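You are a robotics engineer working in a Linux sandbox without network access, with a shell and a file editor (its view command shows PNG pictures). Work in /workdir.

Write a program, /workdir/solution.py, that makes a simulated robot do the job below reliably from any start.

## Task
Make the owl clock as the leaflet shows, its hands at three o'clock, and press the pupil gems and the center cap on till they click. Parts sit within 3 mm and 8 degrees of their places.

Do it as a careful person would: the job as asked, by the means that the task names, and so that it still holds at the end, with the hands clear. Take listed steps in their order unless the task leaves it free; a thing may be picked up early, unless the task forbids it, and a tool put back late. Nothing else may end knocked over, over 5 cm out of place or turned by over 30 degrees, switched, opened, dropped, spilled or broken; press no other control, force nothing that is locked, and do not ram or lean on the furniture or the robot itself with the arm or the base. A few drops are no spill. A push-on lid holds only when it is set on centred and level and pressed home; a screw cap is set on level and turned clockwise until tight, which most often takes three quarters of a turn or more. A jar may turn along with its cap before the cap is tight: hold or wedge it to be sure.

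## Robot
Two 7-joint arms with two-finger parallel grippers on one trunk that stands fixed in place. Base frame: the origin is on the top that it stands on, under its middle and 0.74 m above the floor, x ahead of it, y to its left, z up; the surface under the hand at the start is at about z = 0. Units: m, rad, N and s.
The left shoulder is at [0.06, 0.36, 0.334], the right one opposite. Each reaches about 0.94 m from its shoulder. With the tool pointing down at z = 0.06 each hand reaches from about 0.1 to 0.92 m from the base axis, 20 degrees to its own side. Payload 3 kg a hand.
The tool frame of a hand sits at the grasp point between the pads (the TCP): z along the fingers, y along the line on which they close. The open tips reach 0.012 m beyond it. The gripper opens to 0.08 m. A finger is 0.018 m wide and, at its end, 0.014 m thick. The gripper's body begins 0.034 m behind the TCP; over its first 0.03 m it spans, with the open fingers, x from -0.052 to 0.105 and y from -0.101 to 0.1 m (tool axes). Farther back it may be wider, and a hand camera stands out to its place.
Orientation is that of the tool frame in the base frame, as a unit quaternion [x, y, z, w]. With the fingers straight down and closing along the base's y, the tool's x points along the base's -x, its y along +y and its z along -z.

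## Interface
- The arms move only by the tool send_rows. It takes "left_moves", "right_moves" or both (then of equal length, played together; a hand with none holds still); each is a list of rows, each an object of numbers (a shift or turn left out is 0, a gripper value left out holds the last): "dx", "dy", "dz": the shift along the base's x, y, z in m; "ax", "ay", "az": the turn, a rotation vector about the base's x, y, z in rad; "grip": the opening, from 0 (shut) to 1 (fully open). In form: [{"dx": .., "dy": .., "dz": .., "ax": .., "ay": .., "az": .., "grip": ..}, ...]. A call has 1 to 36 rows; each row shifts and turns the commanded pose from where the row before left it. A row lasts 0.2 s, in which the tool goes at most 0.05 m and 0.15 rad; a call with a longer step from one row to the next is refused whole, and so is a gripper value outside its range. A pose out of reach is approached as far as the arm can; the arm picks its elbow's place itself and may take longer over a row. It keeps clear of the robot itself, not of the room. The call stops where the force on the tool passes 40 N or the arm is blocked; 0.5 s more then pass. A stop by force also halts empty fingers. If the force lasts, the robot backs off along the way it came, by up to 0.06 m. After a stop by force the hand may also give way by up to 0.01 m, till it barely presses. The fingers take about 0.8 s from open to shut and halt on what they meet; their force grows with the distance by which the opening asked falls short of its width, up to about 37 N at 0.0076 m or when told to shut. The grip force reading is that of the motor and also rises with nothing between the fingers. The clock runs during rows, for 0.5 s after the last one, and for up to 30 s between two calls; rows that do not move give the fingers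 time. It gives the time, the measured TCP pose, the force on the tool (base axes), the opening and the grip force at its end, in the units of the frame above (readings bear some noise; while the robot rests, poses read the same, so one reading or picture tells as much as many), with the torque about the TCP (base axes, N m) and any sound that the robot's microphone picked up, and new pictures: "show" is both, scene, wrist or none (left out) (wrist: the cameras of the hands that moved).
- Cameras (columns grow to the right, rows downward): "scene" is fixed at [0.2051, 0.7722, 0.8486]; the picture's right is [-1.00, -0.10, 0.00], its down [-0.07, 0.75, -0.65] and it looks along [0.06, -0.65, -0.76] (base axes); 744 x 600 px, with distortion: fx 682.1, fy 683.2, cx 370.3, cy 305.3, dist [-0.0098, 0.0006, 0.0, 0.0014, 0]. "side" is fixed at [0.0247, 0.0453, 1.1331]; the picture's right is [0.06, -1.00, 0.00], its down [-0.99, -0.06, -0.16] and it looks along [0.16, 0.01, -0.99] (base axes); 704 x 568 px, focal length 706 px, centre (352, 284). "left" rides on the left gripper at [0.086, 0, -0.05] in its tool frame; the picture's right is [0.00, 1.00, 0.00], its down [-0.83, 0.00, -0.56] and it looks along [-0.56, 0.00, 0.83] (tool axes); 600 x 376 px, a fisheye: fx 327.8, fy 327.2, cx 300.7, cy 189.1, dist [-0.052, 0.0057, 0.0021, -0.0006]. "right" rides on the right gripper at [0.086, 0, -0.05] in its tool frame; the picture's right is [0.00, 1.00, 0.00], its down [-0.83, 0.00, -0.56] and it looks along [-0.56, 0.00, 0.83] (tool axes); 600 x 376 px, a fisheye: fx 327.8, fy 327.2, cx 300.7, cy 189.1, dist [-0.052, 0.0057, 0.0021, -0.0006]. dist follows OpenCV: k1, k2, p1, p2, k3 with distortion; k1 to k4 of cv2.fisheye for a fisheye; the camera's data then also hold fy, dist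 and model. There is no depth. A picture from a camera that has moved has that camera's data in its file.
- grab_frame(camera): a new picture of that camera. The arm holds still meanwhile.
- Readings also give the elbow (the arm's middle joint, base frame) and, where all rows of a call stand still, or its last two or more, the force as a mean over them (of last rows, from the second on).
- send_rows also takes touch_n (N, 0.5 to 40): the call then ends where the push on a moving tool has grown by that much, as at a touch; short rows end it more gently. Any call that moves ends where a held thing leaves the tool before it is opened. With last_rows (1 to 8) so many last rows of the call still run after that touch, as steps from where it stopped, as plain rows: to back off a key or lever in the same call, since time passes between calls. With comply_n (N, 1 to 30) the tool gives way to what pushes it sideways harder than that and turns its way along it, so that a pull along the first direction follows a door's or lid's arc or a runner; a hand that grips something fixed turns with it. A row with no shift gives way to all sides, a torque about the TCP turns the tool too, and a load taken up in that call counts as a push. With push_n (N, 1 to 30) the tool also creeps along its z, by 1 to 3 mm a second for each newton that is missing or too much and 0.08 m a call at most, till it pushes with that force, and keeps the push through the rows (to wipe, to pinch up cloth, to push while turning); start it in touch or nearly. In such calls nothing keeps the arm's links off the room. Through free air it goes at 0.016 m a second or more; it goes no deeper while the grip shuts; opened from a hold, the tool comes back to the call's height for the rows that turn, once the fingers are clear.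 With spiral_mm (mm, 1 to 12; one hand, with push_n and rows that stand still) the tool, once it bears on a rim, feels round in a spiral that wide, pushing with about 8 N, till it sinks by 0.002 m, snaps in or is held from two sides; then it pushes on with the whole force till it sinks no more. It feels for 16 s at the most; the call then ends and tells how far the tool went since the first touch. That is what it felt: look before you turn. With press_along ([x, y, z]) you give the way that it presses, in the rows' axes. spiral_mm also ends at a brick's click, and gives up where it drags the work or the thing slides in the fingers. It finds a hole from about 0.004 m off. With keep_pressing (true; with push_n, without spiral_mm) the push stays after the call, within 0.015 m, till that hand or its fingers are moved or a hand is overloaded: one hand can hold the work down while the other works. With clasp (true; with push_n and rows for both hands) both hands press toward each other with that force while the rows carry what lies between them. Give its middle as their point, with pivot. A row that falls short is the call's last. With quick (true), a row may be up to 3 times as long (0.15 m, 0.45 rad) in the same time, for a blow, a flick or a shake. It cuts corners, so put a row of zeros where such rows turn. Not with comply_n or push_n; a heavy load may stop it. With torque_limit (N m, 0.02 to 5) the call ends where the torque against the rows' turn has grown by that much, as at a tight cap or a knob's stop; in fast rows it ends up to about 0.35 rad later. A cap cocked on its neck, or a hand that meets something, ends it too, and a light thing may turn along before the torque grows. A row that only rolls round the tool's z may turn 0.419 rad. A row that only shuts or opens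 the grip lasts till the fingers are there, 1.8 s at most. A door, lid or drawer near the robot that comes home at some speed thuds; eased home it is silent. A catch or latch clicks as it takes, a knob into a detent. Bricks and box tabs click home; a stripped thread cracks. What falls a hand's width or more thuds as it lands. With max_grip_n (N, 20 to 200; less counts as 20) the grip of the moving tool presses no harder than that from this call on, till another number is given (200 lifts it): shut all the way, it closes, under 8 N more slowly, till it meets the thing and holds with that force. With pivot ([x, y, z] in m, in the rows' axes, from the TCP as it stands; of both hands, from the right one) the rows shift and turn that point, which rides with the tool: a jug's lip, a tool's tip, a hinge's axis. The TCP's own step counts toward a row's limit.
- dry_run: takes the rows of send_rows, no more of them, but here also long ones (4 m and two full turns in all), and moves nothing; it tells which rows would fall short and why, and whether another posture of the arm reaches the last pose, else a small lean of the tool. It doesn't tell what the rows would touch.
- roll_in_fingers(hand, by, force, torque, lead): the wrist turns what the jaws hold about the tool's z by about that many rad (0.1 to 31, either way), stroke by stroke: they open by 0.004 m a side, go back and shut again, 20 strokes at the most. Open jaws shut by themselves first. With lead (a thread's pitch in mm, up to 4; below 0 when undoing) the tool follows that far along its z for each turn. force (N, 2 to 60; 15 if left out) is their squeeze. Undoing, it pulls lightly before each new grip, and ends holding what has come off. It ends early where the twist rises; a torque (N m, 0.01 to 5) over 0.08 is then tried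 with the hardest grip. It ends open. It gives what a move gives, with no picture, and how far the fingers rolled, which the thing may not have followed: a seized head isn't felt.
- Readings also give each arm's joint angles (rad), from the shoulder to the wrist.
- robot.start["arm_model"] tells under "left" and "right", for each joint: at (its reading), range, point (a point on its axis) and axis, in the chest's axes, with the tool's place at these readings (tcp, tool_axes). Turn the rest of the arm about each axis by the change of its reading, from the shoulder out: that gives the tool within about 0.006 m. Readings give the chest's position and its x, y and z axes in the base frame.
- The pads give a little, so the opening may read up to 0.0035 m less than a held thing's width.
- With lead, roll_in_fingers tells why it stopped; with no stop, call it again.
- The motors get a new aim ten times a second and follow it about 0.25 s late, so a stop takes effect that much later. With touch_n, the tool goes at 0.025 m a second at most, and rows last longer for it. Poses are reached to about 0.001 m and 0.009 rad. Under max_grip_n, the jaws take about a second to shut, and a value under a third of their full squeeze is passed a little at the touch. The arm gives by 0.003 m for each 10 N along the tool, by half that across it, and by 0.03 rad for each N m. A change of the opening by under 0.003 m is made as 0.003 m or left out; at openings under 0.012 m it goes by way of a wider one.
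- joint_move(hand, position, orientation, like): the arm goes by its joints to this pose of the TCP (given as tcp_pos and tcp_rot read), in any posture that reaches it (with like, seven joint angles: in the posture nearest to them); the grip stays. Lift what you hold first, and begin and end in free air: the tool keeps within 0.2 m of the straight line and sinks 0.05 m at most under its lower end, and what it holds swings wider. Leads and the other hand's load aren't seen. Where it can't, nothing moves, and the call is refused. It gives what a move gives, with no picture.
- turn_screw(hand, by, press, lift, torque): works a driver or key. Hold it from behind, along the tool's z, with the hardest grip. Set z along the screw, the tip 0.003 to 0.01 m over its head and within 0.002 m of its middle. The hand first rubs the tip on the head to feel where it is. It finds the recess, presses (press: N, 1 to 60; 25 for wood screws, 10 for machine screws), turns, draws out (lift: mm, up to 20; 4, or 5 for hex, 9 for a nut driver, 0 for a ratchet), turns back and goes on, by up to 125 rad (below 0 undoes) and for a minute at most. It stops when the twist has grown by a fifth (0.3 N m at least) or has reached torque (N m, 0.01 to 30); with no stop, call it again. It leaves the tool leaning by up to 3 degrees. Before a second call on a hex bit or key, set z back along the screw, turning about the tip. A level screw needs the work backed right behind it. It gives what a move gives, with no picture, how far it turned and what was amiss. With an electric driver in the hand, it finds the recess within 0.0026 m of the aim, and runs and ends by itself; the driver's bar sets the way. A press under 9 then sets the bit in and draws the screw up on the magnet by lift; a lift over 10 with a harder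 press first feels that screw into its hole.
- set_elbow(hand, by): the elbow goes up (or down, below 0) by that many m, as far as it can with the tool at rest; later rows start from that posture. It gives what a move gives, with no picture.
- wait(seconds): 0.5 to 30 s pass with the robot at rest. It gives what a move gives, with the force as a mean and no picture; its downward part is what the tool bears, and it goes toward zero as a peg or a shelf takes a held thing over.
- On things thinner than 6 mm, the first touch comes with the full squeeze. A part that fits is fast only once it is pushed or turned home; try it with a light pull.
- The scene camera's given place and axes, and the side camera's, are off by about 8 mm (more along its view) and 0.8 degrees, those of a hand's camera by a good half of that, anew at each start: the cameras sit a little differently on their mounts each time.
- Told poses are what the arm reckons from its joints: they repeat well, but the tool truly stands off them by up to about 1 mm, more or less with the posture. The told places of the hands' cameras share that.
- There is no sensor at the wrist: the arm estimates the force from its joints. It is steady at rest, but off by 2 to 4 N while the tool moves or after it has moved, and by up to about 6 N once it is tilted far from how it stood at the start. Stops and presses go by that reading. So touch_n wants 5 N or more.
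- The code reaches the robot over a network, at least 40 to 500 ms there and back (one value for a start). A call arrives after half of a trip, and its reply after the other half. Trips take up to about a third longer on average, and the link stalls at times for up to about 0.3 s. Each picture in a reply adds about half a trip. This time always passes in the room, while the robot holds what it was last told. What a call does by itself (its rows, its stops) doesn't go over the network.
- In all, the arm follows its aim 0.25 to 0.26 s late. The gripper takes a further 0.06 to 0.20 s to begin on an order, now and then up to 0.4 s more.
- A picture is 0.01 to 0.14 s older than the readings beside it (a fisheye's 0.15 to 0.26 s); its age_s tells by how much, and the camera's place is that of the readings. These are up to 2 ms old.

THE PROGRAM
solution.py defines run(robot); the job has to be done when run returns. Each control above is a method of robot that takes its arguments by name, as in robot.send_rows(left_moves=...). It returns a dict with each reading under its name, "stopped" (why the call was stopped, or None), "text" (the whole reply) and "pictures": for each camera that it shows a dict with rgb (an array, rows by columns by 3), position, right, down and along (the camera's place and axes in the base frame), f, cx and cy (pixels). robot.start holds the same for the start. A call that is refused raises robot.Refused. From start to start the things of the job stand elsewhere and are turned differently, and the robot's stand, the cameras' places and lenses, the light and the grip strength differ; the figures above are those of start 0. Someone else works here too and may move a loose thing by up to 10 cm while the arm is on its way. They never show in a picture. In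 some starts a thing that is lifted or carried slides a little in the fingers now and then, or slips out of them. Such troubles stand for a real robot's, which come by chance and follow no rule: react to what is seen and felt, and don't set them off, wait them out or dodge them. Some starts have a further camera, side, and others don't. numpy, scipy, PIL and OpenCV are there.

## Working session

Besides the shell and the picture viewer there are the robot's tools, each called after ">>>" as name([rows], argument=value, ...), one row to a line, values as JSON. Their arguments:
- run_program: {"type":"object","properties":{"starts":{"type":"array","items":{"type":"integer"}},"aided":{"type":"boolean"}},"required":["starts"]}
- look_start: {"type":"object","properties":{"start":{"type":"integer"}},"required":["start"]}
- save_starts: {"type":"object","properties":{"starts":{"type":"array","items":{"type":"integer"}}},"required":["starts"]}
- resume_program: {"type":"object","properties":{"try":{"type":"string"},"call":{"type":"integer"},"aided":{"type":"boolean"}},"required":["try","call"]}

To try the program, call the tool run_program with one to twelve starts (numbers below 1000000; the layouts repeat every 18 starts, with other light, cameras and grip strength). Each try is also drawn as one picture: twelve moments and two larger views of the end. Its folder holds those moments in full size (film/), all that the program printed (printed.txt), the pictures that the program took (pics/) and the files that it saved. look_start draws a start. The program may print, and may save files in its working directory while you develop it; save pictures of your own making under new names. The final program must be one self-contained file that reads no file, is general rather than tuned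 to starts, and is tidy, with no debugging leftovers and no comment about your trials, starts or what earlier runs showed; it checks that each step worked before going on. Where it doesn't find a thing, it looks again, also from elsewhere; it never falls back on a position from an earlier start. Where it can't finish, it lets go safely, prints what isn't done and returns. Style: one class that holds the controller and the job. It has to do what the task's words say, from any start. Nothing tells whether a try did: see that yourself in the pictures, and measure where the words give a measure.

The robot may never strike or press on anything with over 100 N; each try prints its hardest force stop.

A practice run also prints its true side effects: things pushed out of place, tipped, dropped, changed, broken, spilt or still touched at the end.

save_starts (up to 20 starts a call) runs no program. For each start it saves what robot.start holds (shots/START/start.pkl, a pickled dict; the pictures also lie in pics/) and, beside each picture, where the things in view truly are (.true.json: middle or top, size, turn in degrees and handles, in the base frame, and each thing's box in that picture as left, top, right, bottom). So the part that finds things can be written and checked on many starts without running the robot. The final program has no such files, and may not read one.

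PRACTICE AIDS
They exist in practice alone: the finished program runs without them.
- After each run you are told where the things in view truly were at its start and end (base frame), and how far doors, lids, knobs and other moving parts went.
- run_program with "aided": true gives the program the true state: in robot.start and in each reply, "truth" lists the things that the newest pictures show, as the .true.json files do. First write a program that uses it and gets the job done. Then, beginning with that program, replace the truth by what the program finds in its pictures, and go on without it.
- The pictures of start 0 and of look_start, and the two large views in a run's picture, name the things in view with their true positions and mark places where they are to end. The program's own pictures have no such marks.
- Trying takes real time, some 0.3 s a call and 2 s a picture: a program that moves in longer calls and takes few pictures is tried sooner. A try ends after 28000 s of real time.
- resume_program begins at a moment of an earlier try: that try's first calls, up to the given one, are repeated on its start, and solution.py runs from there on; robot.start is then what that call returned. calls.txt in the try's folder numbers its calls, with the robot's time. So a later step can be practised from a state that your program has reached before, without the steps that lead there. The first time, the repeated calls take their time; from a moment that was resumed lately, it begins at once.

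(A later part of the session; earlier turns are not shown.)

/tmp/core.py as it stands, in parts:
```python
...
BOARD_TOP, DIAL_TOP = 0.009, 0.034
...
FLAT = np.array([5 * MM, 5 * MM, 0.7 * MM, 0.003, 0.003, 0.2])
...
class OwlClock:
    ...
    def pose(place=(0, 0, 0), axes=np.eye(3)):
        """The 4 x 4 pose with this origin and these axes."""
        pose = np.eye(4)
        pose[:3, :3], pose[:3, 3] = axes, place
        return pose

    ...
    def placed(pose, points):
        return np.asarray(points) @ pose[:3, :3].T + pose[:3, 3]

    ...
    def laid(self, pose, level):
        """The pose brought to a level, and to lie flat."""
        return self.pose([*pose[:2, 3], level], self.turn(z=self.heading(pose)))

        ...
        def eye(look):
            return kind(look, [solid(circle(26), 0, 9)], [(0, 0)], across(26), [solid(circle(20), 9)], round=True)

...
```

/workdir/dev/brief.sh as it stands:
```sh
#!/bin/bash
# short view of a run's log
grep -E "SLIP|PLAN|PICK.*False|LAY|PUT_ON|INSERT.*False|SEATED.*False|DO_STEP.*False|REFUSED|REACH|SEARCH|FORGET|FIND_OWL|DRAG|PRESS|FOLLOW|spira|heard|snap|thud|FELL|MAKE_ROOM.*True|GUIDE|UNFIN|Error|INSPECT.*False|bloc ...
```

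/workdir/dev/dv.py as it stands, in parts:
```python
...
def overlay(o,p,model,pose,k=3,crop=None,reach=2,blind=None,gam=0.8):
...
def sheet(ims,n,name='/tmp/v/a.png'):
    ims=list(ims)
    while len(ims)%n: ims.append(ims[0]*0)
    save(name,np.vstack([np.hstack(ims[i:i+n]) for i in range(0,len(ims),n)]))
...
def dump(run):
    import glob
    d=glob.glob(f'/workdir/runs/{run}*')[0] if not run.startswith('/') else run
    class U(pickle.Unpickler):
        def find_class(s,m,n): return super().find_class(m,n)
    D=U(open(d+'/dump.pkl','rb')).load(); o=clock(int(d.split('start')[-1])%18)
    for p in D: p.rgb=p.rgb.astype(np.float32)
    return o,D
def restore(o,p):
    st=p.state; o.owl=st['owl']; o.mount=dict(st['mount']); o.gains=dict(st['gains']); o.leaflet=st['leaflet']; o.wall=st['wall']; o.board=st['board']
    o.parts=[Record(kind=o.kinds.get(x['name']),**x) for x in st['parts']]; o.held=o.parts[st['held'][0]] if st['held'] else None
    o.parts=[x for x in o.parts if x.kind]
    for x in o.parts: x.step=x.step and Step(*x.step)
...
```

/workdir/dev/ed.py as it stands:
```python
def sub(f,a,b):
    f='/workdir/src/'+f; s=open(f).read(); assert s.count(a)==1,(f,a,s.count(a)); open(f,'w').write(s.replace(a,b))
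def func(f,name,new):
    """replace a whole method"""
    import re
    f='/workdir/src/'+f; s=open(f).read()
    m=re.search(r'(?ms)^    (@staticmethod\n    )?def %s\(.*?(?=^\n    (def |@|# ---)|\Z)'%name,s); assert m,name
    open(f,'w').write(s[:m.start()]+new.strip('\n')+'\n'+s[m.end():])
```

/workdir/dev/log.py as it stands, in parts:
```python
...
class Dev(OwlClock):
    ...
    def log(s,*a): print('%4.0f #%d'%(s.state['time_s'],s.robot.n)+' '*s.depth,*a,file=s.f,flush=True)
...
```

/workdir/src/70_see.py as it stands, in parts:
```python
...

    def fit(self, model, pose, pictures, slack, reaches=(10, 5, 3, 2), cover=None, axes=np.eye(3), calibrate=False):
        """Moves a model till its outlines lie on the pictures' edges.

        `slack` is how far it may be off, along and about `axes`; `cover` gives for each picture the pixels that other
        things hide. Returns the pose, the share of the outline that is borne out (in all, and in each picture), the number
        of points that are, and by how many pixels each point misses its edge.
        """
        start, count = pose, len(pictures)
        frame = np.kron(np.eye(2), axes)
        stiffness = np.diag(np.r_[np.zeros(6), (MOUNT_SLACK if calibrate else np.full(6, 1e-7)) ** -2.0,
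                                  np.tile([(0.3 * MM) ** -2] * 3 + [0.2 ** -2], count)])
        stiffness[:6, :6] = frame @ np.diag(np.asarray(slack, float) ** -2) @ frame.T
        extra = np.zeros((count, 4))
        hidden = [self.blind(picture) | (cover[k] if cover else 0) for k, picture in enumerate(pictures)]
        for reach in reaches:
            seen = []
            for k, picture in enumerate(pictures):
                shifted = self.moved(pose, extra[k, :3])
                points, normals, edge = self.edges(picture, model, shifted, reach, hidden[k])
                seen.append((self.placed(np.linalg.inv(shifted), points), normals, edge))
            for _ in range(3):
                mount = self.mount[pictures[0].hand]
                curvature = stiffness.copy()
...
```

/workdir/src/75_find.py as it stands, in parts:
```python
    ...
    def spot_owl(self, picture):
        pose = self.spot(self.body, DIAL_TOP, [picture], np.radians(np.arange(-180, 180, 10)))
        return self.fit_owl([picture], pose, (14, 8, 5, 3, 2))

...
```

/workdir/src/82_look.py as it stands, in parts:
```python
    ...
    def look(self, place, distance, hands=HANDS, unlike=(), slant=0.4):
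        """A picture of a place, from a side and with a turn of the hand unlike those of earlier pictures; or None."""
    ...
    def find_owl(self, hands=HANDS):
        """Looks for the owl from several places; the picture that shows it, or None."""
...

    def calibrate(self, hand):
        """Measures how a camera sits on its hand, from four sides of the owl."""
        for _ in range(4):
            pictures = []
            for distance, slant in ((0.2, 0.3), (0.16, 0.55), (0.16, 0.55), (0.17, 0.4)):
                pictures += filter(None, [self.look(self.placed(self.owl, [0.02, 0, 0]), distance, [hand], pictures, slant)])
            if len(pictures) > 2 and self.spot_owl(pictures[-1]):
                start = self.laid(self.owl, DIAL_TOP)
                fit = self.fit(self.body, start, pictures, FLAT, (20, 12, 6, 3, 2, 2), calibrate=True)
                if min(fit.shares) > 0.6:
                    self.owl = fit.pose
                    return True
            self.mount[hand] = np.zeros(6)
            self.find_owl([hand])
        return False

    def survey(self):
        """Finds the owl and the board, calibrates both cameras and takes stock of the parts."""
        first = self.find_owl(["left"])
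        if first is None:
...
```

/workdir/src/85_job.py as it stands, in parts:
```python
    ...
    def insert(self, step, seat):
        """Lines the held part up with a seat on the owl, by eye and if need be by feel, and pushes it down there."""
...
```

```bash
cd /workdir; cat runs/018_start29/log.txt | sed -e 's/  */ /g' | cut -c1-150 | head -50; echo; grep -v "^ *File\|^    " runs/018_start26/log.txt | grep -B24 "Traceback" | sed -e 's/  */ /g' | cut -c1-170
```

```text
 6 #4 fit spot_owl owl [0] s0.95 n527 [-0.5 1.8 5.4] [ 0.1 -0.1 -0.3]
 6 #4 FIND_OWL .. -> pic0
 6 #4 fit survey pale [0] s0.90 n80 [ 1.6 -1.6 0. ] [ 0.3 -0.1 -0.4]
 31 #18 fit spot_owl owl [4] s0.88 n697 [ 0.2 -2.7 4.8] [-0.2 0.2 -0.3]
 31 #18 fit f owl [1, 2, 3, 4] s0.88 n2678 [0.4 7.1 0.2] [-0. -0.1 0.4]
 31 #18 CALIBRATE left -> True
 31 #18 mount [ 2.4 3.2 7.1 -5.5 0.1 -7.6]
 38 #24 fit survey pale [5, 6] s0.94 n144 [ 2.9 0.3 -0. ] [0. 0. 0.1]
 38 #24 fit recognise purple [5] s0.99 n92 [ 2.3 -0.5 0. ] [-0. -0. 2.]
 38 #24 fit recognise purple [5] s0.49 n47 [ 1.9 -0.5 0. ] [0. 0. 1.9]
 38 #24 fit recognise purple [5] s0.99 n92 [ 2.3 -0.5 0. ] [ -0. -0. -33.9]
 38 #24 RECOGNISE -> fit s0.99 True
 38 #24 fit recognise pink [5] s0.58 n33 [-2.7 3.9 0.1] [ 0. -0. 4.7]
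 38 #24 fit recognise pink [5] s0.91 n51 [-3. 4.7 0.1] [ 0. -0. 5.7]
 38 #24 fit recognise pink [5] s0.91 n52 [-1.3 4. 0.1] [ 0. 0. -29.8]
 38 #24 RECOGNISE -> fit s0.91 True
 38 #24 fit recognise pink [5] s0.80 n32 [-1.8 2.9 0.1] [-0. -0. 3.8]
 38 #24 fit recognise pink [5] s0.98 n41 [-1. 2.3 0. ] [-0. 0. 3.2]
 38 #24 fit recognise pink [5] s0.59 n26 [ 0.9 0.8 -0. ] [ -0. 0. -15.]
 38 #24 RECOGNISE -> fit s0.98 True
 38 #24 fit recognise orange [5] s1.00 n46 [-0.4 -0.4 0. ] [ 0. -0. 9.7]
 38 #24 fit recognise orange [5] s0.50 n21 [ 2.3 -1.4 0. ] [ 0. 0. -5.4]
 38 #24 fit recognise orange [5] s0.51 n21 [ 3.8 -1.2 0.1] [ -0. 0. -14.4]
 38 #24 RECOGNISE -> fit s1.00 True
 38 #24 fit recognise yellow [5] s1.00 n53 [-2.3 1.5 -0.1] [ 0. -0. -2.2]
 38 #24 RECOGNISE -> fit s1.00 True
 38 #24 fit recognise teal [5] s0.96 n48 [-2.3 -2.3 -0.1] [ 0. -0. 0.8]
 38 #24 RECOGNISE -> fit s0.96 True
 38 #24 fit recognise red [5] s0.98 n51 [ 0.3 -1. 0. ] [ 0. -0. -3.1]
 38 #24 fit recognise red [5] s0.21 n11 [ 1.3 -1.2 0. ] [ 0. -0. -7.5]
 38 #24 fit recognise red [5] s0.98 n51 [-3.3 -0.2 0. ] [ 0. -0. 32.6]
 38 #24 fit recognise red [5] s0.96 n52 [ 0.3 -0.9 -0. ] [ 0. -0. -2.8]
 38 #24 RECOGNISE -> fit s0.98 True
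 38 #24 fit recognise gold [5] s1.00 n23 [-0.5 0.8 -0. ] [-0. 0. 1.7]
 38 #24 fit recognise gold [5] s0.74 n23 [-1.7 2.3 -0.1] [-0. -0. -0.9]
 38 #24 RECOGNISE -> fit s1.00 True
 38 #24 fit recognise dark [5] s0.32 n8 [-0.6 1.6 0. ] [0. 0. 1.]
 38 #24 fit recognise dark [5] s0.27 n9 [-0. 1.7 0. ] [ 0. 0. -0.8]
 38 #24 RECOGNISE -> fit s0.32 True
 38 #24 fit recognise dark [5] s0.21 n4 [2.4 1.4 0. ] [-0. 0. 0.2]
 38 #24 fit recognise dark [5] s0.25 n5 [-2. 12.6 0.3] [ 0. -0. 0.1]
 38 #24 RECOGNISE -> fit s0.21 True
 38 #24 fit recognise dark [5] s1.00 n25 [-0.1 -0.2 -0. ] [-0. -0. 0.3]
 38 #24 fit recognise dark [5] s0.76 n25 [-1.3 -2.1 -0.1] [-0. -0. 1.6]
 38 #24 RECOGNISE -> fit s1.00 True
 38 #24 fit recognise dark [5] s1.00 n23 [-0.4 -0.4 -0. ] [-0. 0. -0.3]
 38 #24 fit recognise dark [5] s0.77 n23 [-1.3 -2.6 -0.1] [-0. 0. -3.2]
 38 #24 RECOGNISE -> fit s1.00 True
 38 #24 fit recognise purple [6] s1.00 n124 [-1. 0.9 0.2] [-0. 0. 5.4]
 38 #24 fit recognise purple [6] s0.41 n50 [-1.1 1.3 0. ] [0. 0. 5.2]

 896 #689 fit pick dark [158] s0.84 n47 [-0.1 -0. 0. ] [ 0. -0.3 0. ]
 898 #691 PICK gem[416.7 -72.8 44.1] h-82 l0 -> True
 902 #695 fit follow_hold dark [159] s1.00 n58 [-0. 0. -0.] [ 0. 0. -0.]
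 902 #695 fit insert owl [159] s0.96 n252 [0.2 0.2 0. ] [-0. 0.1 -0.1]
 905 #698 fit follow_hold dark [160] s1.00 n58 [-0. 0. -0.] [ 0. 0. -0.]
 905 #698 fit insert owl [159, 160] s0.96 n466 [ 0.1 -0. -0.2] [-0. 0. -0.]
 906 #699 send r True touch=12 z72.5 [-0.5 0. -0.5] [ 0. -0.1 0.1] F[-1.1 0.1 1.9] w18.1
 907 #700 send r True touch=12 z68.8 [-0.3 -0.3 0.8] [ 0.1 -0.1 0.1] F[-0.2 0.2 1.7] w18.1
 907 #701 REPLY send_rows stopped in row 5 (right hand): the force on the tool changed by as much as was asked; the 
 908 #701 send r False touch=10 z62.8 [0.8 0. 7. ] [ 0.1 -0.1 0.1] F[-1. 0.2 1.5] w17.8
 912 #702 send r False push_=12 z57.3 [0. 0. 0.] [0. 0. 0.] F[-2.8 -0.8 11.9] w17.5
 915 #703 send r False push_=20 z55.0 [0. 0. 0.] [0. 0. 0.] F[-5.9 -0.6 20.5] w17.5
 915 #703 INSERT gem -> True
 918 #705 send r True grip z56.9 [0. 0.1 1.9] [0.1 0. 0. ] F[0. 1. 1.8] w29.4
 919 #706 FELL right [0.653, 0.206, 0.024, 2.539, -0.012, 0.394, 0.574] [-1.234, -0.602, 0.03, 2.602, 0.019, 1.138, -1.592] room 59 time_s: 919.0 / left_tcp_pos: [0.1906,
 919 #706 send r False z97.4 [-0.7 -0.7 -6.6] [0.1 0. 0. ] F[-0.3 0.8 0.8] w29.4
 919 #706 PUT_ON gem -> True
 922 #709 send r True grip z128.0 [-0.2 -0.7 0.2] [ 0. -0.1 0.1] F[-1.2 1.2 0.7] w0.0
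 925 #710 send r True touch=12 z75.6 [-0.1 0.1 -0.2] [ 0.1 -0.1 0.1] F[-1. 1.3 2.8] w0.0
 925 #711 REPLY send_rows stopped in row 4 (right hand): the force on the tool changed by as much as was asked; the 
 926 #711 send r False touch=8 z69.8 [-0.2 0. 6. ] [ 0. -0.1 0.1] F[-1.3 0.8 2.4] w0.0
 929 #712 send r False push_=12 z69.6 [0. 0. 0.] [0. 0. 0.] F[-4. -1.5 12.1] w0.0
 929 #713 REFUSED send_rows 32 is not a number from 1 to 30 
 from to 0 None
 929 #713 Traceback (most recent call last):
```

```bash
cd /workdir && for s in 21 26 39; do echo == $s; dev/brief.sh runs/018_start$s 170 | grep -v "PUT_ON.*True\|snap\|FELL\|spira\|PLAN.* True tot\|LAY\|PUT_ON\|REACH\|INSERT" | cut -c1-150; done
```

```text
== 21
 7 #4 FIND_OWL .. -> pic0
 109 #53 REFUSED joint_move it found no way there; nothing moved 
 114 #55 REFUSED joint_move it found no way there; nothing moved 
 117 #57 REFUSED joint_move it found no way there; nothing moved 
 141 #74 REFUSED joint_move it found no way there; nothing moved 
 232 #128 SLIP wing at [311.8 -93. 98. ] pitch 0.0 [([0.299, 0.057, 0.039], 0), ([0.3, -0.095, 0.039], 0)]
 401 #237 SLIP foot at [259.7 212.2 53.2] pitch 0.0 [([0.213, 0.011, 0.039], 0), ([0.26, 0.212, 0.014], 0)]
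 401 #237 PICK foot[257.6 210.1 8.8] h-136 l0 -> False
 538 #319 SLIP beak at [366.9 -19.4 70.6] pitch 0.0 [([0.361, -0.019, 0.039], 0)]
 801 #492 PICK gem[309.5 180.6 9. ] h-140 l0 -> False
 841 #519 SLIP gem at [317.4 237. 53.6] pitch 0.0 [([0.399, 0.016, 0.05], 0), ([0.316, 0.229, 0.016], 0)]
 841 #519 PICK gem[317.3 236.8 9.1] h-131 l0 -> False
1032 #636 SLIP minute hand at [ 240.4 -325.9 55.2] pitch 0.0 [([0.245, -0.309, 0.014], 0)]
1032 #636 PICK minute hand[ 239.4 -326.1 8.4] h77 l0 -> False
1166 #714 SLIP cap at [289.1 -16.1 117.6] pitch 0.0 [([0.29, -0.017, 0.062], 0)]
1186 #726 PLAN cap[291.8 -14.9 56. ] h-146 l19 TILTED -> way(left False tot0.1 g0.0 w16 at[291. -16. 70.] z[0.0, 0.0, -1.0] yaw34)
1309 #800 SEATED gem[398.2 -49.7 42.7] h-0 l0 -> False
1316 #803 UNFINISHED -> ..
== 26
 8 #5 FIND_OWL .. -> pic0
 88 #54 PLAN wing[298.5 318.7 7. ] h78 l8 TILTED -> way(right False tot2.5 g1.8 w33 at[300. 326. 23.] z[0.12, 0.47, -0.88] yaw-102)
 117 #75 FOLLOW_HOLD pic19 -> True
 269 #195 REPLY send_rows thud
 274 #198 SLIP foot at [134.9 108. 115. ] pitch 0.0 [([0.128, 0.119, 0.005], 0), ([0.208, 0.27, 0.014], 0)]
 334 #245 PLAN foot[205.8 271.2 8.8] h155 l0 -> way(right False tot2.2 g2.0 w36 at[209. 270. 26.] z[-0.31, 0.15, -0.94] yaw155)
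 422 #316 PLAN beak[ 465.2 -173.4 8.6] h-142 l0 -> way(right False tot1.9 g1.5 w24 at[ 463. -176. 23.] z[0.0, 0.0, -1.0] yaw7)
 449 #338 SLIP beak at [424.5 -24.1 113. ] pitch 0.0 [([0.423, -0.018, 0.039], 0)]
 493 #378 SEATED beak[363.8 -21. 33.5] h-0 l0 -> False
 671 #533 SLIP gem at [401.5 -55.5 72.9] pitch 0.0 [([0.402, 0.013, 0.05], 0), ([0.402, -0.055, 0.051], 0)]
 703 #555 FORGET gem[402.5 -55.7 88.1] h134 l0 -> None
 703 #555 INSPECT gem[402.5 -55.7 88.1] h134 l0 -> False
 707 #558 SEARCH gem -> None
 715 #564 FORGET gem[445.2 17.7 9. ] h-47 l0 -> None
 715 #564 INSPECT gem[445.2 17.7 9. ] h-47 l0 -> False
 719 #567 FIND_OWL -> pic129
 733 #576 GUIDE .. -> None
 737 #579 FIND_OWL -> pic130
 737 #579 MAKE_ROOM .. -> True
 741 #582 SEARCH gem -> None
 774 #603 FORGET gem[48.7 6.8 0.4] h133 l0 -> None
 774 #603 INSPECT gem[48.7 6.8 0.4] h133 l0 -> False
 784 #610 SEARCH gem -> None
 808 #624 FORGET gem[ 50.7 -27.5 13.1] h-80 l180 -> None
 808 #624 INSPECT gem[ 50.7 -27.5 13.1] h-80 l180 -> False
 838 #645 SEARCH gem -> None
 846 #651 FORGET gem[292.9 75.8 9.1] h-73 l0 -> None
 846 #651 INSPECT gem[292.9 75.8 9.1] h-73 l0 -> False
 850 #654 FIND_OWL -> pic150
 865 #663 GUIDE .. -> None
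 869 #666 FIND_OWL -> pic151
 869 #666 MAKE_ROOM .. -> True
 873 #669 SEARCH gem -> None
 929 #713 REFUSED send_rows 32 is not a number from 1 to 30 
 self.push(self.active, PUSH_FORCE + PRESS_FORCE)
== 39
 6 #4 FIND_OWL .. -> pic0
 110 #72 SLIP wing at [278.5 287.8 54.1] pitch 0.0 [([0.289, 0.295, 0.014], 0), ([0.422, -0.324, 0.014], 0)]
 110 #72 PICK wing[284.6 293.4 8.2] h-137 l0 -> False
 154 #103 FOLLOW_HOLD pic25 -> True
 209 #147 FOLLOW_HOLD pic34 -> True
 303 #227 SLIP foot at [259.7 212.3 53.3] pitch 0.0 [([0.213, 0.012, 0.039], 0), ([0.26, 0.212, 0.014], 0)]
 303 #227 PICK foot[257.4 210.2 9.1] h-136 l0 -> False
 384 #285 PICK beak[ 319.9 -168.7 8.7] h20 l0 -> False
 558 #437 SLIP gem at [398.3 15.8 80.1] pitch 0.0 [([0.399, 0.014, 0.051], 0), ([0.31, 0.18, 0.016], 0)]
 702 #553 FOLLOW_HOLD pic124 -> True
 711 #562 SLIP hour hand at [289.2 -19.4 83.3] pitch 0.0 [([0.29, -0.029, 0.04], 0)]
 796 #634 SLIP minute hand at [ 239.9 -325.2 54.4] pitch 0.0 [([0.247, -0.309, 0.014], 0)]
 796 #634 PICK minute hand[ 239.1 -325.4 7.4] h78 l0 -> False
 799 #638 REFUSED joint_move it found no way there; nothing moved 
 801 #640 REFUSED joint_move it found no way there; nothing moved 
 802 #642 REFUSED joint_move it found no way there; nothing moved 
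 818 #651 REFUSED joint_move it found no way there; nothing moved 
 820 #653 REFUSED joint_move it found no way there; nothing moved 
 822 #655 REFUSED joint_move it found no way there; nothing moved 
 829 #661 PICK minute hand[ 241.9 -324.4 8.2] h71 l0 -> False
 873 #690 REFUSED joint_move it found no way there; nothing moved 
 875 #692 REFUSED joint_move it found no way there; nothing moved 
 949 #752 SLIP cap at [289. -16.7 83.8] pitch 0.0 [([0.289, -0.018, 0.062], 0)]
 981 #773 PLAN cap[288.5 -16.2 53.9] h-61 l3 TILTED -> way(right False tot0.1 g0.0 w16 at[289. -17. 68.] z[-0.03, 0.03, -1.0] yaw52)
1058 #842 UNFINISHED -> ..
```

```bash
cd /workdir && sed -i 's/if who!=.best.:/if who!="fits":/' dev/log.py; grep -v "fit recog\|RECOG" runs/018_start29/log.txt | sed -e 's/  */ /g' | cut -c1-150 | tail -22; cat > /tmp/t1.py <<'EOF'
import sys; sys.path.insert(0,'/workdir/dev')
from dv import *
o,D=dump('018_start29'); ims=[]
for n in (7,8,9,10,11,12):
    p=D[n]; restore(o,D[7]); ims.append(overlay(o,p,o.body,o.owl,0.8,reach=3))
sheet(ims,2)
EOF
rm -f /tmp/v/a.png; python3 /tmp/t1.py
```

```text
 38 #24 fit survey pale [5, 6] s0.94 n144 [ 2.9 0.3 -0. ] [0. 0. 0.1]
 66 #39 fit spot_owl owl [10] s0.90 n693 [ 1. 4.6 -3.8] [ 0.4 -0.2 -0.5]
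 66 #39 fit f owl [7, 8, 9, 10] s0.73 n2269 [ 9.7 -0.1 -0.4] [-0. 0. 0.6]
 71 #42 fit spot_owl owl [11] s0.92 n514 [0.2 1.3 1. ] [ 0.1 -0.1 -0.6]
 71 #42 FIND_OWL .. -> pic11
 89 #54 fit spot_owl owl [15] s0.87 n688 [ 0.9 4.7 -3.8] [ 0.4 -0.2 -0.5]
 89 #54 fit f owl [12, 13, 14, 15] s0.71 n2208 [ 9.4 -0.2 -0.2] [-0.1 0.1 0.7]
 94 #57 fit spot_owl owl [16] s0.92 n508 [-0.5 1.7 1.3] [ 0.1 -0.2 -0.6]
 94 #57 FIND_OWL .. -> pic16
 112 #69 fit spot_owl owl [20] s0.88 n697 [ 0.9 4.7 -3.8] [ 0.4 -0.2 -0.5]
 112 #69 fit f owl [17, 18, 19, 20] s0.72 n2216 [ 9.3 -0.5 -0.2] [-0. 0.1 0.7]
 117 #72 fit spot_owl owl [21] s0.92 n512 [0.3 1.2 0.7] [ 0.1 -0.1 -0.6]
 117 #72 FIND_OWL .. -> pic21
 135 #84 fit spot_owl owl [25] s0.88 n695 [ 1. 4.5 -3.5] [ 0.4 -0.2 -0.5]
 135 #84 fit f owl [22, 23, 24, 25] s0.72 n2242 [ 9.6 0. -0.1] [-0.1 0. 0.6]
 139 #87 fit spot_owl owl [26] s0.91 n509 [0.3 1. 0.5] [ 0.1 -0.1 -0.6]
 139 #87 FIND_OWL .. -> pic26
 139 #87 CALIBRATE right -> False
 139 #87 mount [0. 0. 0. 0. 0. 0.]
 139 #87 SURVEY -> False
 139 #87 ['wing[ 357.3 -324.1 9. ] h158 l0', 'foot[259.8 181.9 9. ] h-57 l0', 'foot[ 77.1 163.8 0.1] h54 l0', 'beak[ 461.6 -188.9 9. ] h-2 l0', 'yello
 139 #87 UNFINISHED -> ..
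```

View /tmp/v/a.png

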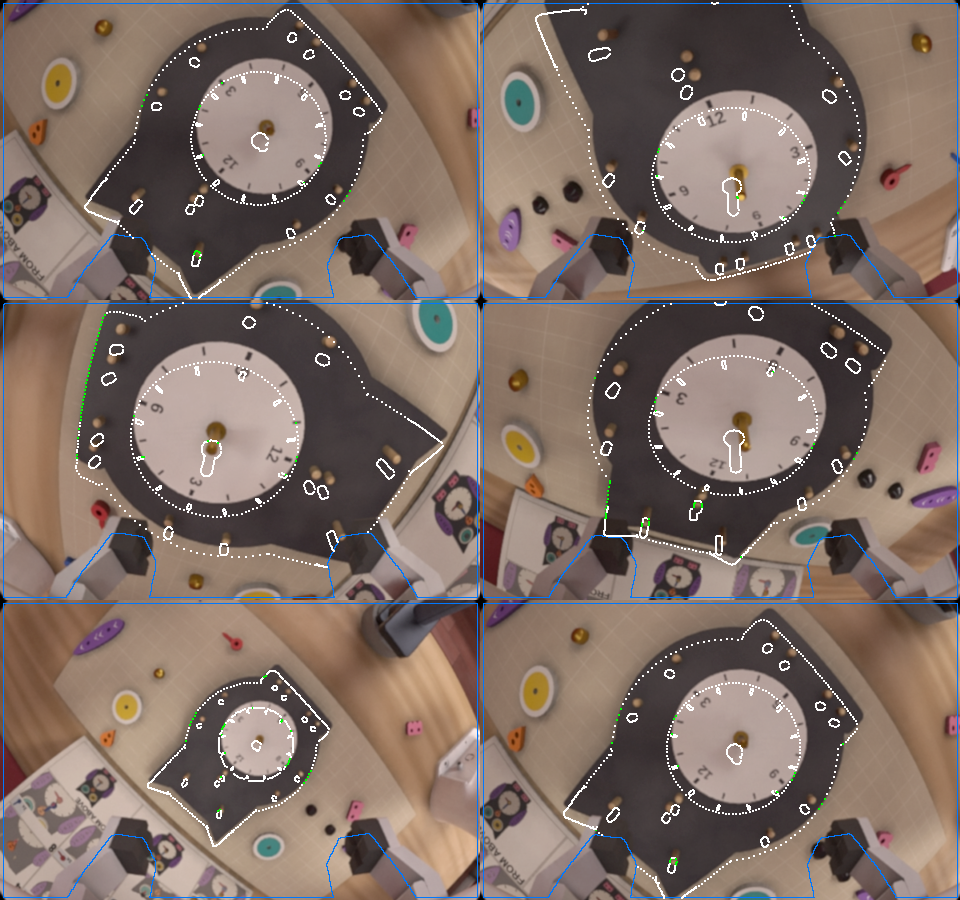

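```bash
cd /workdir && cat > /tmp/e.py <<'EOF'
import sys; sys.path.insert(0,'/workdir/dev')
from ed import *
sub('70_see.py','cover=None, axes=np.eye(3), calibrate=False):','cover=None, axes=np.eye(3), apparent=None):')
sub('70_see.py','''        `slack` is how far it may be off, along and about `axes`; `cover` gives for each picture the pixels that other
        things hide. Returns the pose, the share of the outline that is borne out (in all, and in each picture), the number
        of points that are, and by how many pixels each point misses its edge.
        """
        start, count = pose, len(pictures)
''','''        `slack` is how far it may be off, along and about `axes`; `cover` gives for each picture the pixels that other
        things hide. With `apparent`, the place where each picture seems to show it, the camera's mount is fitted too.
        Returns the pose, the share of the outline that is borne out (in all, and in each picture), the number of points
        that are, and by how many pixels each point misses its edge.
        """
        start, count, calibrate = pose, len(pictures), apparent is not None
''')
sub('70_see.py','''        extra = np.zeros((count, 4))
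''','''        extra = np.zeros((count, 4))
        extra[:, :3] = apparent - pose[:3, 3] if calibrate else 0
''')
func('82_look.py','calibrate','''
    def calibrate(self, hand):
        """Measures how a camera sits on its hand, from four sides of the owl."""
        for _ in range(4):
            pictures, apparent = [], []
            for distance, slant in ((0.2, 0.3), (0.16, 0.55), (0.16, 0.55), (0.17, 0.4)):
                picture = self.look(self.placed(self.owl, [0.02, 0, 0]), distance, [hand], pictures, slant)
                if picture is not None and self.spot_owl(picture):
                    pictures.append(picture)
                    apparent.append(self.owl[:3, 3])
            if len(pictures) > 2:
                fit = self.fit(self.body, self.laid(self.owl, DIAL_TOP), pictures, FLAT, (8, 8, 5, 3, 2, 2), apparent=np.array(apparent))
                if min(fit.shares) > 0.6:
                    self.owl = fit.pose
                    return True
            self.mount[hand] = np.zeros(6)
            self.find_owl([hand])
        return False
''')
EOF
python3 /tmp/e.py
cat > dev/t_cal.py <<'EOF'
import sys,glob,re,time; sys.path.insert(0,'/workdir/dev')
from dv import *
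for d in sorted(sum([glob.glob('/workdir/runs/'+g) for g in sys.argv[1:]],[])):
    o,D=dump(d); out=[]
    for m in list(re.finditer(r'fit f owl (\[.*?\]) s(\S+)',open(d+'/log.txt').read()))[:2]:
        P=[D[n] for n in eval(m[1])]; restore(o,P[0]); h=P[0].hand; o.mount[h]=np.zeros(6); A=[]; Q=[]; t=time.time()
        for p in P:
            if o.spot_owl(p): A.append(o.owl[:3,3]); Q.append(p)
        f=o.fit(o.body,o.laid(o.owl,DIAL_TOP),Q,FLAT,(8,8,5,3,2,2),apparent=np.array(A))
        old=D[P[-1].n+1].state['mount'][h]
        out.append('%d %s->%.2f min%.2f d%.2f |%s|'%(len(Q),m[2],f.support,min(f.shares),np.abs(old-o.mount[h]).max()*1e3,(o.mount[h]*1e3).round().astype(int)))
    print(d[-7:],*out,'%.1fs'%(time.time()-t))
EOF
python3 dev/t_cal.py '018*' '015*' '017*'| sed -e 's/  */ /g'
```

```text
start22 4 0.87->0.87 min0.82 d0.06 |[ 3 3 -3 4 0 0]| 4 0.89->0.90 min0.81 d0.12 |[ 1 -1 1 -3 -6 -1]| 0.9s
start24 4 0.88->0.88 min0.83 d0.70 |[ -1 3 -3 -10 -1 -5]| 4 0.88->0.88 min0.82 d0.07 |[ 3 -1 -7 -2 8 4]| 1.2s
start27 4 0.87->0.87 min0.77 d0.41 |[ -3 -3 2 -11 0 2]| 4 0.90->0.90 min0.83 d0.18 |[-2 3 -3 -2 6 -3]| 1.0s
start31 4 0.88->0.87 min0.82 d0.39 |[-3 3 2 -2 -5 1]| 4 0.89->0.89 min0.81 d0.49 |[ 2 -1 -7 0 8 -5]| 1.1s
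start37 4 0.88->0.88 min0.84 d0.09 |[ 2 0 0 1 -2 -4]| 4 0.88->0.88 min0.80 d0.27 |[-4 -5 7 -1 2 -5]| 0.9s
start41 4 0.88->0.88 min0.83 d0.20 |[ 2 -1 -2 2 -4 -5]| 4 0.89->0.89 min0.80 d0.21 |[-1 2 3 -4 -6 3]| 1.0s
start44 4 0.87->0.87 min0.82 d0.26 |[ 0 -4 -3 -8 5 -11]| 4 0.89->0.89 min0.80 d0.29 |[ 1 0 15 -6 7 6]| 1.0s
start46 4 0.87->0.87 min0.83 d0.42 |[-2 -1 -2 2 10 -3]| 4 0.89->0.89 min0.84 d0.25 |[ 3 0 1 -3 -2 -7]| 1.0s
start53 4 0.87->0.87 min0.83 d0.15 |[ 3 -2 3 -1 0 -13]| 4 0.90->0.90 min0.81 d0.39 |[ 2 -1 1 -2 -9 -3]| 0.9s
start14 4 0.86->0.86 min0.75 d0.03 |[-1 -2 0 2 -3 1]| 4 0.88->0.88 min0.80 d0.34 |[ 0 5 5 -6 -8 4]| 0.9s
start16 4 0.87->0.87 min0.80 d0.21 |[ 0 -5 1 0 2 -3]| 4 0.89->0.89 min0.79 d0.05 |[-2 -6 -4 1 -3 -5]| 0.8s
_start3 4 0.87->0.87 min0.80 d0.14 |[ 7 3 1 0 0 -11]| 4 0.89->0.89 min0.82 d0.05 |[-1 -2 -5 -3 0 0]| 0.8s
_start7 4 0.88->0.88 min0.83 d0.13 |[-3 -2 2 4 1 -4]| 4 0.89->0.89 min0.81 d0.29 |[ 0 -1 6 2 -1 -10]| 0.9s
start21 4 0.88->0.88 min0.82 d0.11 |[-5 -1 0 -9 0 -4]| 4 0.89->0.90 min0.82 d0.04 |[ 5 -2 1 5 -9 5]| 0.8s
start26 4 0.87->0.87 min0.81 d0.29 |[ 3 0 -5 9 8 -4]| 4 0.89->0.89 min0.82 d0.08 |[-2 2 -3 -2 6 -7]| 0.8s
start29 4 0.88->0.88 min0.83 d0.31 |[ 2 3 7 -5 0 -8]| 4 0.73->0.88 min0.81 d10.98 |[ -4 11 4 8 0 -10]| 0.8s
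start39 4 0.88->0.88 min0.82 d0.25 |[-3 -2 1 2 6 -6]| 4 0.90->0.90 min0.83 d0.06 |[-1 -4 -2 -1 2 1]| 1.1s
```

```bash
cd /workdir && awk '($1>=796 && $1<=880) || /^   from/' runs/018_start39/log.txt | grep -v "fit recog\|RECOG" | sed -e 's/  */ /g' | cut -c1-190 | head -40; cat > solution.py <<'EOF'
def run(robot):
    for f in (20, 30):
        r = robot.send_rows(right_moves=[{}] * 14, push_n=f, press_along=[0, 0, -1])
        print(f, r["right_tcp_pos"], r["right_ft_force"], r.get("heard"), r["stopped"])
    robot.send_rows(right_moves=[{"dz": 0.02}] * 3)
EOF
```

```text
 796 #633 send l True grip z84.3 [-0.2 -0.2 0.2] [-0.1 -0. 0. ] F[ 1. -0.8 0.9] w0.0
 796 #634 SLIP minute hand at [ 239.9 -325.2 54.4] pitch 0.0 [([0.247, -0.309, 0.014], 0)]
 796 #634 PICK minute hand[ 239.1 -325.4 7.4] h78 l0 -> False
 798 #636 send l True grip z84.2 [-0.3 -0.2 -0.1] [-0.1 -0. 0. ] F[ 1. -0.9 0.9] w28.0
 799 #637 LAY minute hand -> None
 799 #638 REFUSED joint_move it found no way there; nothing moved 
 from [0.57, 1.03, 0.92, 1.47, -0.49, 1.03, -1.48] to [0.54, 0.95, 0.98, 1.45, -0.45, 1.12, -1.47] left
 801 #640 REFUSED joint_move it found no way there; nothing moved 
 from [0.56, 0.99, 0.95, 1.46, -0.47, 1.07, -1.48] to [0.54, 0.95, 0.98, 1.45, -0.45, 1.12, -1.47] left
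 802 #642 REFUSED joint_move it found no way there; nothing moved 
 from [0.55, 0.97, 0.96, 1.46, -0.46, 1.09, -1.48] to [0.54, 0.95, 0.98, 1.45, -0.45, 1.12, -1.47] left
 813 #649 INSPECT minute hand[ 241.7 -324.2 8.5] h71 l0 -> True
 813 #649 PLAN minute hand[ 241.7 -324.2 8.5] h71 l0 -> way(left True tot4.3 g2.0 w17 at[ 238. -324. 26.] z[-0.29, -0.02, -0.96] yaw4)
 818 #651 REFUSED joint_move it found no way there; nothing moved 
 from [0.72, 0.53, 0.41, 1.59, -0.15, 1.0, -0.81] to [0.59, 1.07, 0.93, 1.43, -0.58, 1.07, 1.6] left
 820 #653 REFUSED joint_move it found no way there; nothing moved 
 from [0.66, 0.8, 0.66, 1.51, -0.36, 1.03, 0.4] to [0.59, 1.07, 0.93, 1.43, -0.58, 1.07, 1.6] left
 822 #655 REFUSED joint_move it found no way there; nothing moved 
 from [0.61, 0.95, 0.83, 1.47, -0.5, 1.06, 1.01] to [0.59, 1.07, 0.93, 1.43, -0.58, 1.07, 1.6] left
 825 #657 send l True grip z115.1 [-0.2 0.1 0.1] [0.1 0.1 0.1] F[-0.1 1.1 2. ] w28.0
 827 #660 fit pick blue [144] s0.93 n130 [-0.3 -0.2 0.2] [-0. 0. 0.1]
 829 #661 FELL left [0.567, 1.204, 0.979, 1.403, -0.717, 1.058, 1.642] [-1.129, -0.564, 0.733, 2.601, -0.052, 1.141, -1.529] room 30 time_s: 828.6 / left_tcp_pos: [0.2386, -0.3244, 0.071] / 
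 829 #661 send l False touch=12 z71.0 [-0.1 0.2 20.2] [0.1 0.1 0.2] F[ 0.3 -0.8 4.1] w28.0
 829 #661 PICK minute hand[ 241.9 -324.4 8.2] h71 l0 -> False
 840 #669 INSPECT minute hand[ 241.9 -324.1 8.7] h71 l0 -> True
 840 #669 PLAN minute hand[ 241.9 -324.1 8.7] h71 l0 -> way(right True tot4.5 g1.2 w17 at[ 242. -324. 24.] z[-0.1, -0.11, -0.99] yaw49)
 859 #675 send r True grip z114.5 [-0.3 -0.3 -0.5] [-0.1 -0.1 -0.1] F[-1.5 -0.1 -2.2] w26.4
 861 #678 fit pick blue [147] s0.85 n108 [ 0.1 -0. 0.2] [-0. -0. -0.]
 863 #679 send r True touch=12 z48.8 [-0.7 -0.6 -0.5] [-0. -0. -0.1] F[-2. -0.3 -1.7] w26.4
 864 #681 fit pick blue [147, 148] s0.85 n224 [-0.2 0. 0.4] [-0. -0.1 -0. ]
 866 #682 send r True touch=12 z24.2 [0. 0.1 0.2] [-0. 0. -0.1] F[-2.5 0.2 -3. ] w26.4
 867 #684 fit pick blue [147, 148, 149] s0.81 n329 [-0.1 0.1 0.3] [-0. -0.1 0. ]
 867 #684 fit pick blue [149] s0.74 n104 [-0.1 0.2 -0. ] [-0. -0.1 -0. ]
 869 #685 send r True grip z24.2 [0.4 0.6 0.2] [-0. 0. -0.1] F[-2. 0.1 -2.6] w16.2
 870 #687 fit pick blue [150] s0.72 n56 [-0.1 0.6 -0. ] [-0.1 0.1 0.4]
 870 #687 fit pick blue [150] s0.71 n55 [ 0.7 -0. -0.5] [-0. 0.2 0.1]
 873 #689 PICK minute hand[ 241.8 -323.9 8.4] h71 l0 -> True
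 873 #690 REFUSED joint_move it found no way there; nothing moved 
 from [-0.79, 0.12, 1.21, 2.79, 2.76, -0.48, -3.22] to [-0.02, 0.08, 0.71, 2.72, 1.53, 0.0, -1.06] right
 875 #692 REFUSED joint_move it found no way there; nothing moved 
```

>>> resume_program(try="018_start26", call=712)

```text
start 26: the program ran to its end; ended at 937 s after 3 calls; force stops 0; side effects: none; picture: runs/019_start26/film.png
truly, at the start (base frame, m): owl clock body middle [0.325, -0.02, 0.036], turned -90.0 degrees; owl wing middle [0.297, 0.316, 0.013], turned -12.0 degrees; yellow eye disc middle [0.4, -0.195, 0.014], turned -90.0 degrees; owl foot middle [0.129, 0.107, 0.005], turned -78.0 degrees; owl wing middle [0.347, -0.338, 0.014], turned 125.0 degrees; teal eye disc middle [0.414, 0.199, 0.014], turned -63.0 degrees; owl foot middle [0.208, 0.27, 0.014], turned 65.0 degrees; owl beak middle [0.465, -0.172, 0.014], turned 128.0 degrees; hour hand middle [0.152, -0.177, 0.01], turned 71.0 degrees; minute hand middle [0.163, -0.245, 0.013], turned -153.0 degrees; pupil gem middle [0.294, 0.116, 0.016], turned -169.0 degrees; pupil gem middle [0.278, 0.154, 0.016], turned -126.0 degrees; center cap middle [0.32, -0.225, 0.016], turned -90.0 degrees; owl clock leaflet middle [0.599, -0.025, 0.133], turned -90.0 degrees; beige project board middle [0.325, -0.02, 0.005], turned -90.0 degrees
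truly, at the end (base frame, m): owl clock body middle [0.34, -0.047, 0.036], turned -83.0 degrees; owl wing middle [0.306, 0.025, 0.039], turned -85.0 degrees; yellow eye disc middle [0.409, -0.004, 0.039], turned -179.0 degrees; owl foot middle [0.225, -0.03, 0.039], turned -84.0 degrees; owl wing middle [0.325, -0.125, 0.039], turned -81.0 degrees; teal eye disc middle [0.418, -0.072, 0.039], turned -144.0 degrees; owl foot middle [0.233, -0.09, 0.039], turned -82.0 degrees; owl beak middle [0.377, -0.042, 0.039], turned -82.0 degrees; hour hand middle [0.152, -0.176, 0.01], turned 71.0 degrees; minute hand middle [0.163, -0.245, 0.013], turned -155.0 degrees; pupil gem middle [0.41, -0.004, 0.05], turned 136.0 degrees; pupil gem middle [0.418, -0.072, 0.05], turned 130.0 degrees; center cap middle [0.32, -0.225, 0.016], turned -90.0 degrees; beige project board middle [0.325, -0.02, 0.005], turned -90.0 degrees; owl clock leaflet middle [0.599, -0.025, 0.133], turned -90.0 degrees
20 [0.4176, -0.0713, 0.0686] [-4.7, 0.1, 17.8] None None
30 [0.4181, -0.0707, 0.0686] [-7.9, -1.0, 29.9] None None
```

```bash
cd /workdir && grep -n "snap\|click\|thud" runs/018_start26/log.txt | sed -e 's/  */ /g' | cut -c1-150; awk '($1>=873 && $1<=899)' runs/018_start26/log.txt | grep -v "fit recog\|RECOG" | sed -e 's/  */ /g' | cut -c1-170; grep -h -B3 -A1 "snap" runs/018_start39/log.txt runs/018_start21/log.txt| sed -e 's/  */ /g' | cut -c1-120 | grep -v "^--\|REPLY.*stopped" | head -30; cat > /tmp/t1.py <<'EOF'
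import sys; sys.path.insert(0,'/workdir/dev')
from dv import *
o,D=dump('018_start26')
for n in range(152,len(D)): print(n,D[n].by,[(t['centre'],t['tilt'],t['foot_top_z']) for t in D[n].truth if 'gem' in t['name']])
EOF
python3 /tmp/t1.py
```

```text
199: 269 #195 REPLY send_rows thud
495: 624 #492 REPLY send_rows snap
 873 #669 fit keep_track owl [152] s0.98 n372 [ 0.1 -0.2 -0.6] [-0. 0.1 -0. ]
 873 #669 SEARCH gem -> None
 881 #675 fit keep_track owl [154] s0.89 n363 [-0.2 0.2 -0.4] [0. 0. 0.1]
 881 #675 INSPECT gem[417.5 -73.1 44.7] h-82 l0 -> True
 881 #675 PLAN gem[417.5 -73.1 44.7] h-82 l0 -> way(right True tot0.0 g0.0 w18 at[417. -73. 59.] z[0.0, 0.0, -1.0] yaw53)
 885 #677 send r True grip z118.7 [-0.3 -0.3 -0.3] [ 0. -0. -0.1] F[-0.8 0.6 2. ] w28.6
 887 #680 fit pick dark [155] s0.91 n60 [0.4 0.7 0.2] [0. 0. 0.]
 889 #681 send r True touch=12 z83.6 [ 0.5 0.2 -0.2] [ 0. 0. -0.1] F[-1. 0.7 2.2] w28.6
 890 #683 fit pick dark [155, 156] s0.89 n131 [-0.1 0.1 0.4] [0. 0. 0.]
 892 #684 send r True touch=12 z59.0 [-0.1 -0.3 0.4] [ 0. 0. -0.1] F[-2.1 0.5 2.1] w28.6
 893 #686 fit pick dark [155, 156, 157] s0.91 n216 [-0.1 0. 0.6] [0. 0. 0.]
 893 #686 fit pick dark [157] s0.91 n84 [0. 0.1 0. ] [-0. 0. 0.]
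 894 #687 send r True grip z59.0 [-0.2 -0.4 0.4] [ 0. 0. -0.1] F[-1.9 0.6 1.7] w18.1
 896 #689 fit pick dark [158] s0.80 n45 [ 0.4 -0.9 0. ] [ 0. -0. 0.]
 896 #689 fit pick dark [158] s0.84 n47 [-0.1 -0. 0. ] [ 0. -0.3 0. ]
 898 #691 PICK gem[416.7 -72.8 44.1] h-82 l0 -> True
 602 #474 send r True touch=12 z67.9 [ 0.3 0.1 -0. ] [ 0. 0.2 -0. ] F[-0.5 0.8 -1.5] w17.9
 604 #475 send r False touch=10 z64.0 [ 0.1 -0.1 8.3] [ 0.1 0.2 -0. ] F[-0.5 0.6 -2.8] w17.9
 604 #476 REPLY send_rows snap
 607 #476 send r False push_=12 z56.2 [0. 0. 0.] [0. 0. 0.] F[-3.6 -3.9 11.6] w17.9
 647 #513 send r True touch=12 z67.8 [-0.1 -0.2 0.1] [-0. 0.1 -0.1] F[-2.3 0.2 -2.5] w17.8
 649 #514 send r False touch=10 z63.7 [1. 0.2 8.2] [-0. 0.1 -0.1] F[-2. -0.9 -2.6] w17.6
 649 #515 REPLY send_rows snap
 652 #515 send r False push_=12 z55.4 [0. 0. 0.] [0. 0. 0.] F[-5.8 -4.4 13.1] w17.4
1044 #828 fit insert owl [179, 180] s0.97 n654 [0.1 0.1 0. ] [ 0. -0.1 -0. ]
1045 #829 send r True touch=12 z82.9 [ 0.1 0.3 -0.4] [ 0.2 -0.2 -0.1] F[-0.3 0.8 -2.2] w14.6
1046 #830 send r True touch=12 z78.5 [-0.3 0.5 0.2] [ 0.2 -0.2 -0.1] F[ 0.7 0.7 -1.6] w14.6
1048 #831 send r False touch=10 z66.9 [-0.6 -0.7 1.3] [ 0.2 -0.1 -0.1] F[ 0.8 -0.6 -3.6] w14.6
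 766 #470 send r True touch=12 z67.9 [-0. 0.2 0.1] [0. 0.2 0.2] F[-0.3 0.4 1.7] w17.8
 768 #471 send r False touch=10 z59.1 [0.3 0.4 3.5] [0. 0.2 0.2] F[-2.3 -0.5 2.9] w17.8
 768 #472 REPLY send_rows snap
 772 #472 send r False push_=20 z55.8 [0. 0. 0.] [0. 0. 0.] F[-6.2 -5. 17.9] w17.8
 892 #553 send r True touch=12 z67.9 [ 0. -0.1 -0.1] [-0. -0.1 0. ] F[-0.9 -0.3 2.3] w17.2
 894 #554 send r False touch=10 z58.9 [0.5 0.2 3.1] [-0. -0.1 0. ] F[-1.4 -1. 1.3] w17.2
 894 #555 REPLY send_rows snap
 898 #555 send r False push_=20 z55.4 [0. 0. 0.] [0. 0. 0.] F[-4.2 -6.2 20.6] w17.2
1286 #785 send r True touch=12 z83.6 [-0.3 -0.1 0. ] [-0. -0.1 -0.2] F[ 0. -0.3 1.4] w14.9
1287 #786 send r True touch=12 z78.2 [-0.4 0. -0.4] [-0. -0.1 -0.1] F[0.4 0.1 1.3] w14.9
1289 #787 send r True touch=10 z68.1 [-0.2 0.4 2.2] [-0. -0.1 -0.1] F[-0.1 0.3 5.4] w14.9
1289 #788 REPLY send_rows snap
1293 #788 send r False push_=20 z65.4 [0. 0. 0.] [0. 0. 0.] F[-1.3 -5.8 21.4] w14.9
152 look [([0.408, -0.004, 0.05], 0, [0.043, 0.056]), ([0.416, -0.071, 0.051], 0, [0.045, 0.058])]
153 look [([0.408, -0.004, 0.05], 0, [0.043, 0.056]), ([0.416, -0.071, 0.051], 0, [0.045, 0.058])]
154 look [([0.408, -0.004, 0.05], 0, [0.043, 0.056]), ([0.416, -0.071, 0.051], 0, [0.045, 0.058])]
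155 pick [([0.408, -0.004, 0.05], 0, [0.043, 0.056]), ([0.416, -0.071, 0.051], 0, [0.045, 0.058])]
156 pick [([0.408, -0.004, 0.05], 0, [0.043, 0.056]), ([0.416, -0.071, 0.051], 0, [0.045, 0.058])]
157 pick [([0.408, -0.004, 0.05], 0, [0.043, 0.056]), ([0.416, -0.071, 0.051], 0, [0.045, 0.058])]
158 pick [([0.409, -0.005, 0.05], 0, [0.043, 0.056]), ([0.417, -0.072, 0.051], 0, [0.045, 0.058])]
159 insert [([0.409, -0.005, 0.05], 0, [0.043, 0.056]), ([0.417, -0.072, 0.099], 0, [0.093, 0.106])]
160 insert [([0.409, -0.005, 0.05], 0, [0.043, 0.056]), ([0.418, -0.072, 0.072], 0, [0.065, 0.079])]
```

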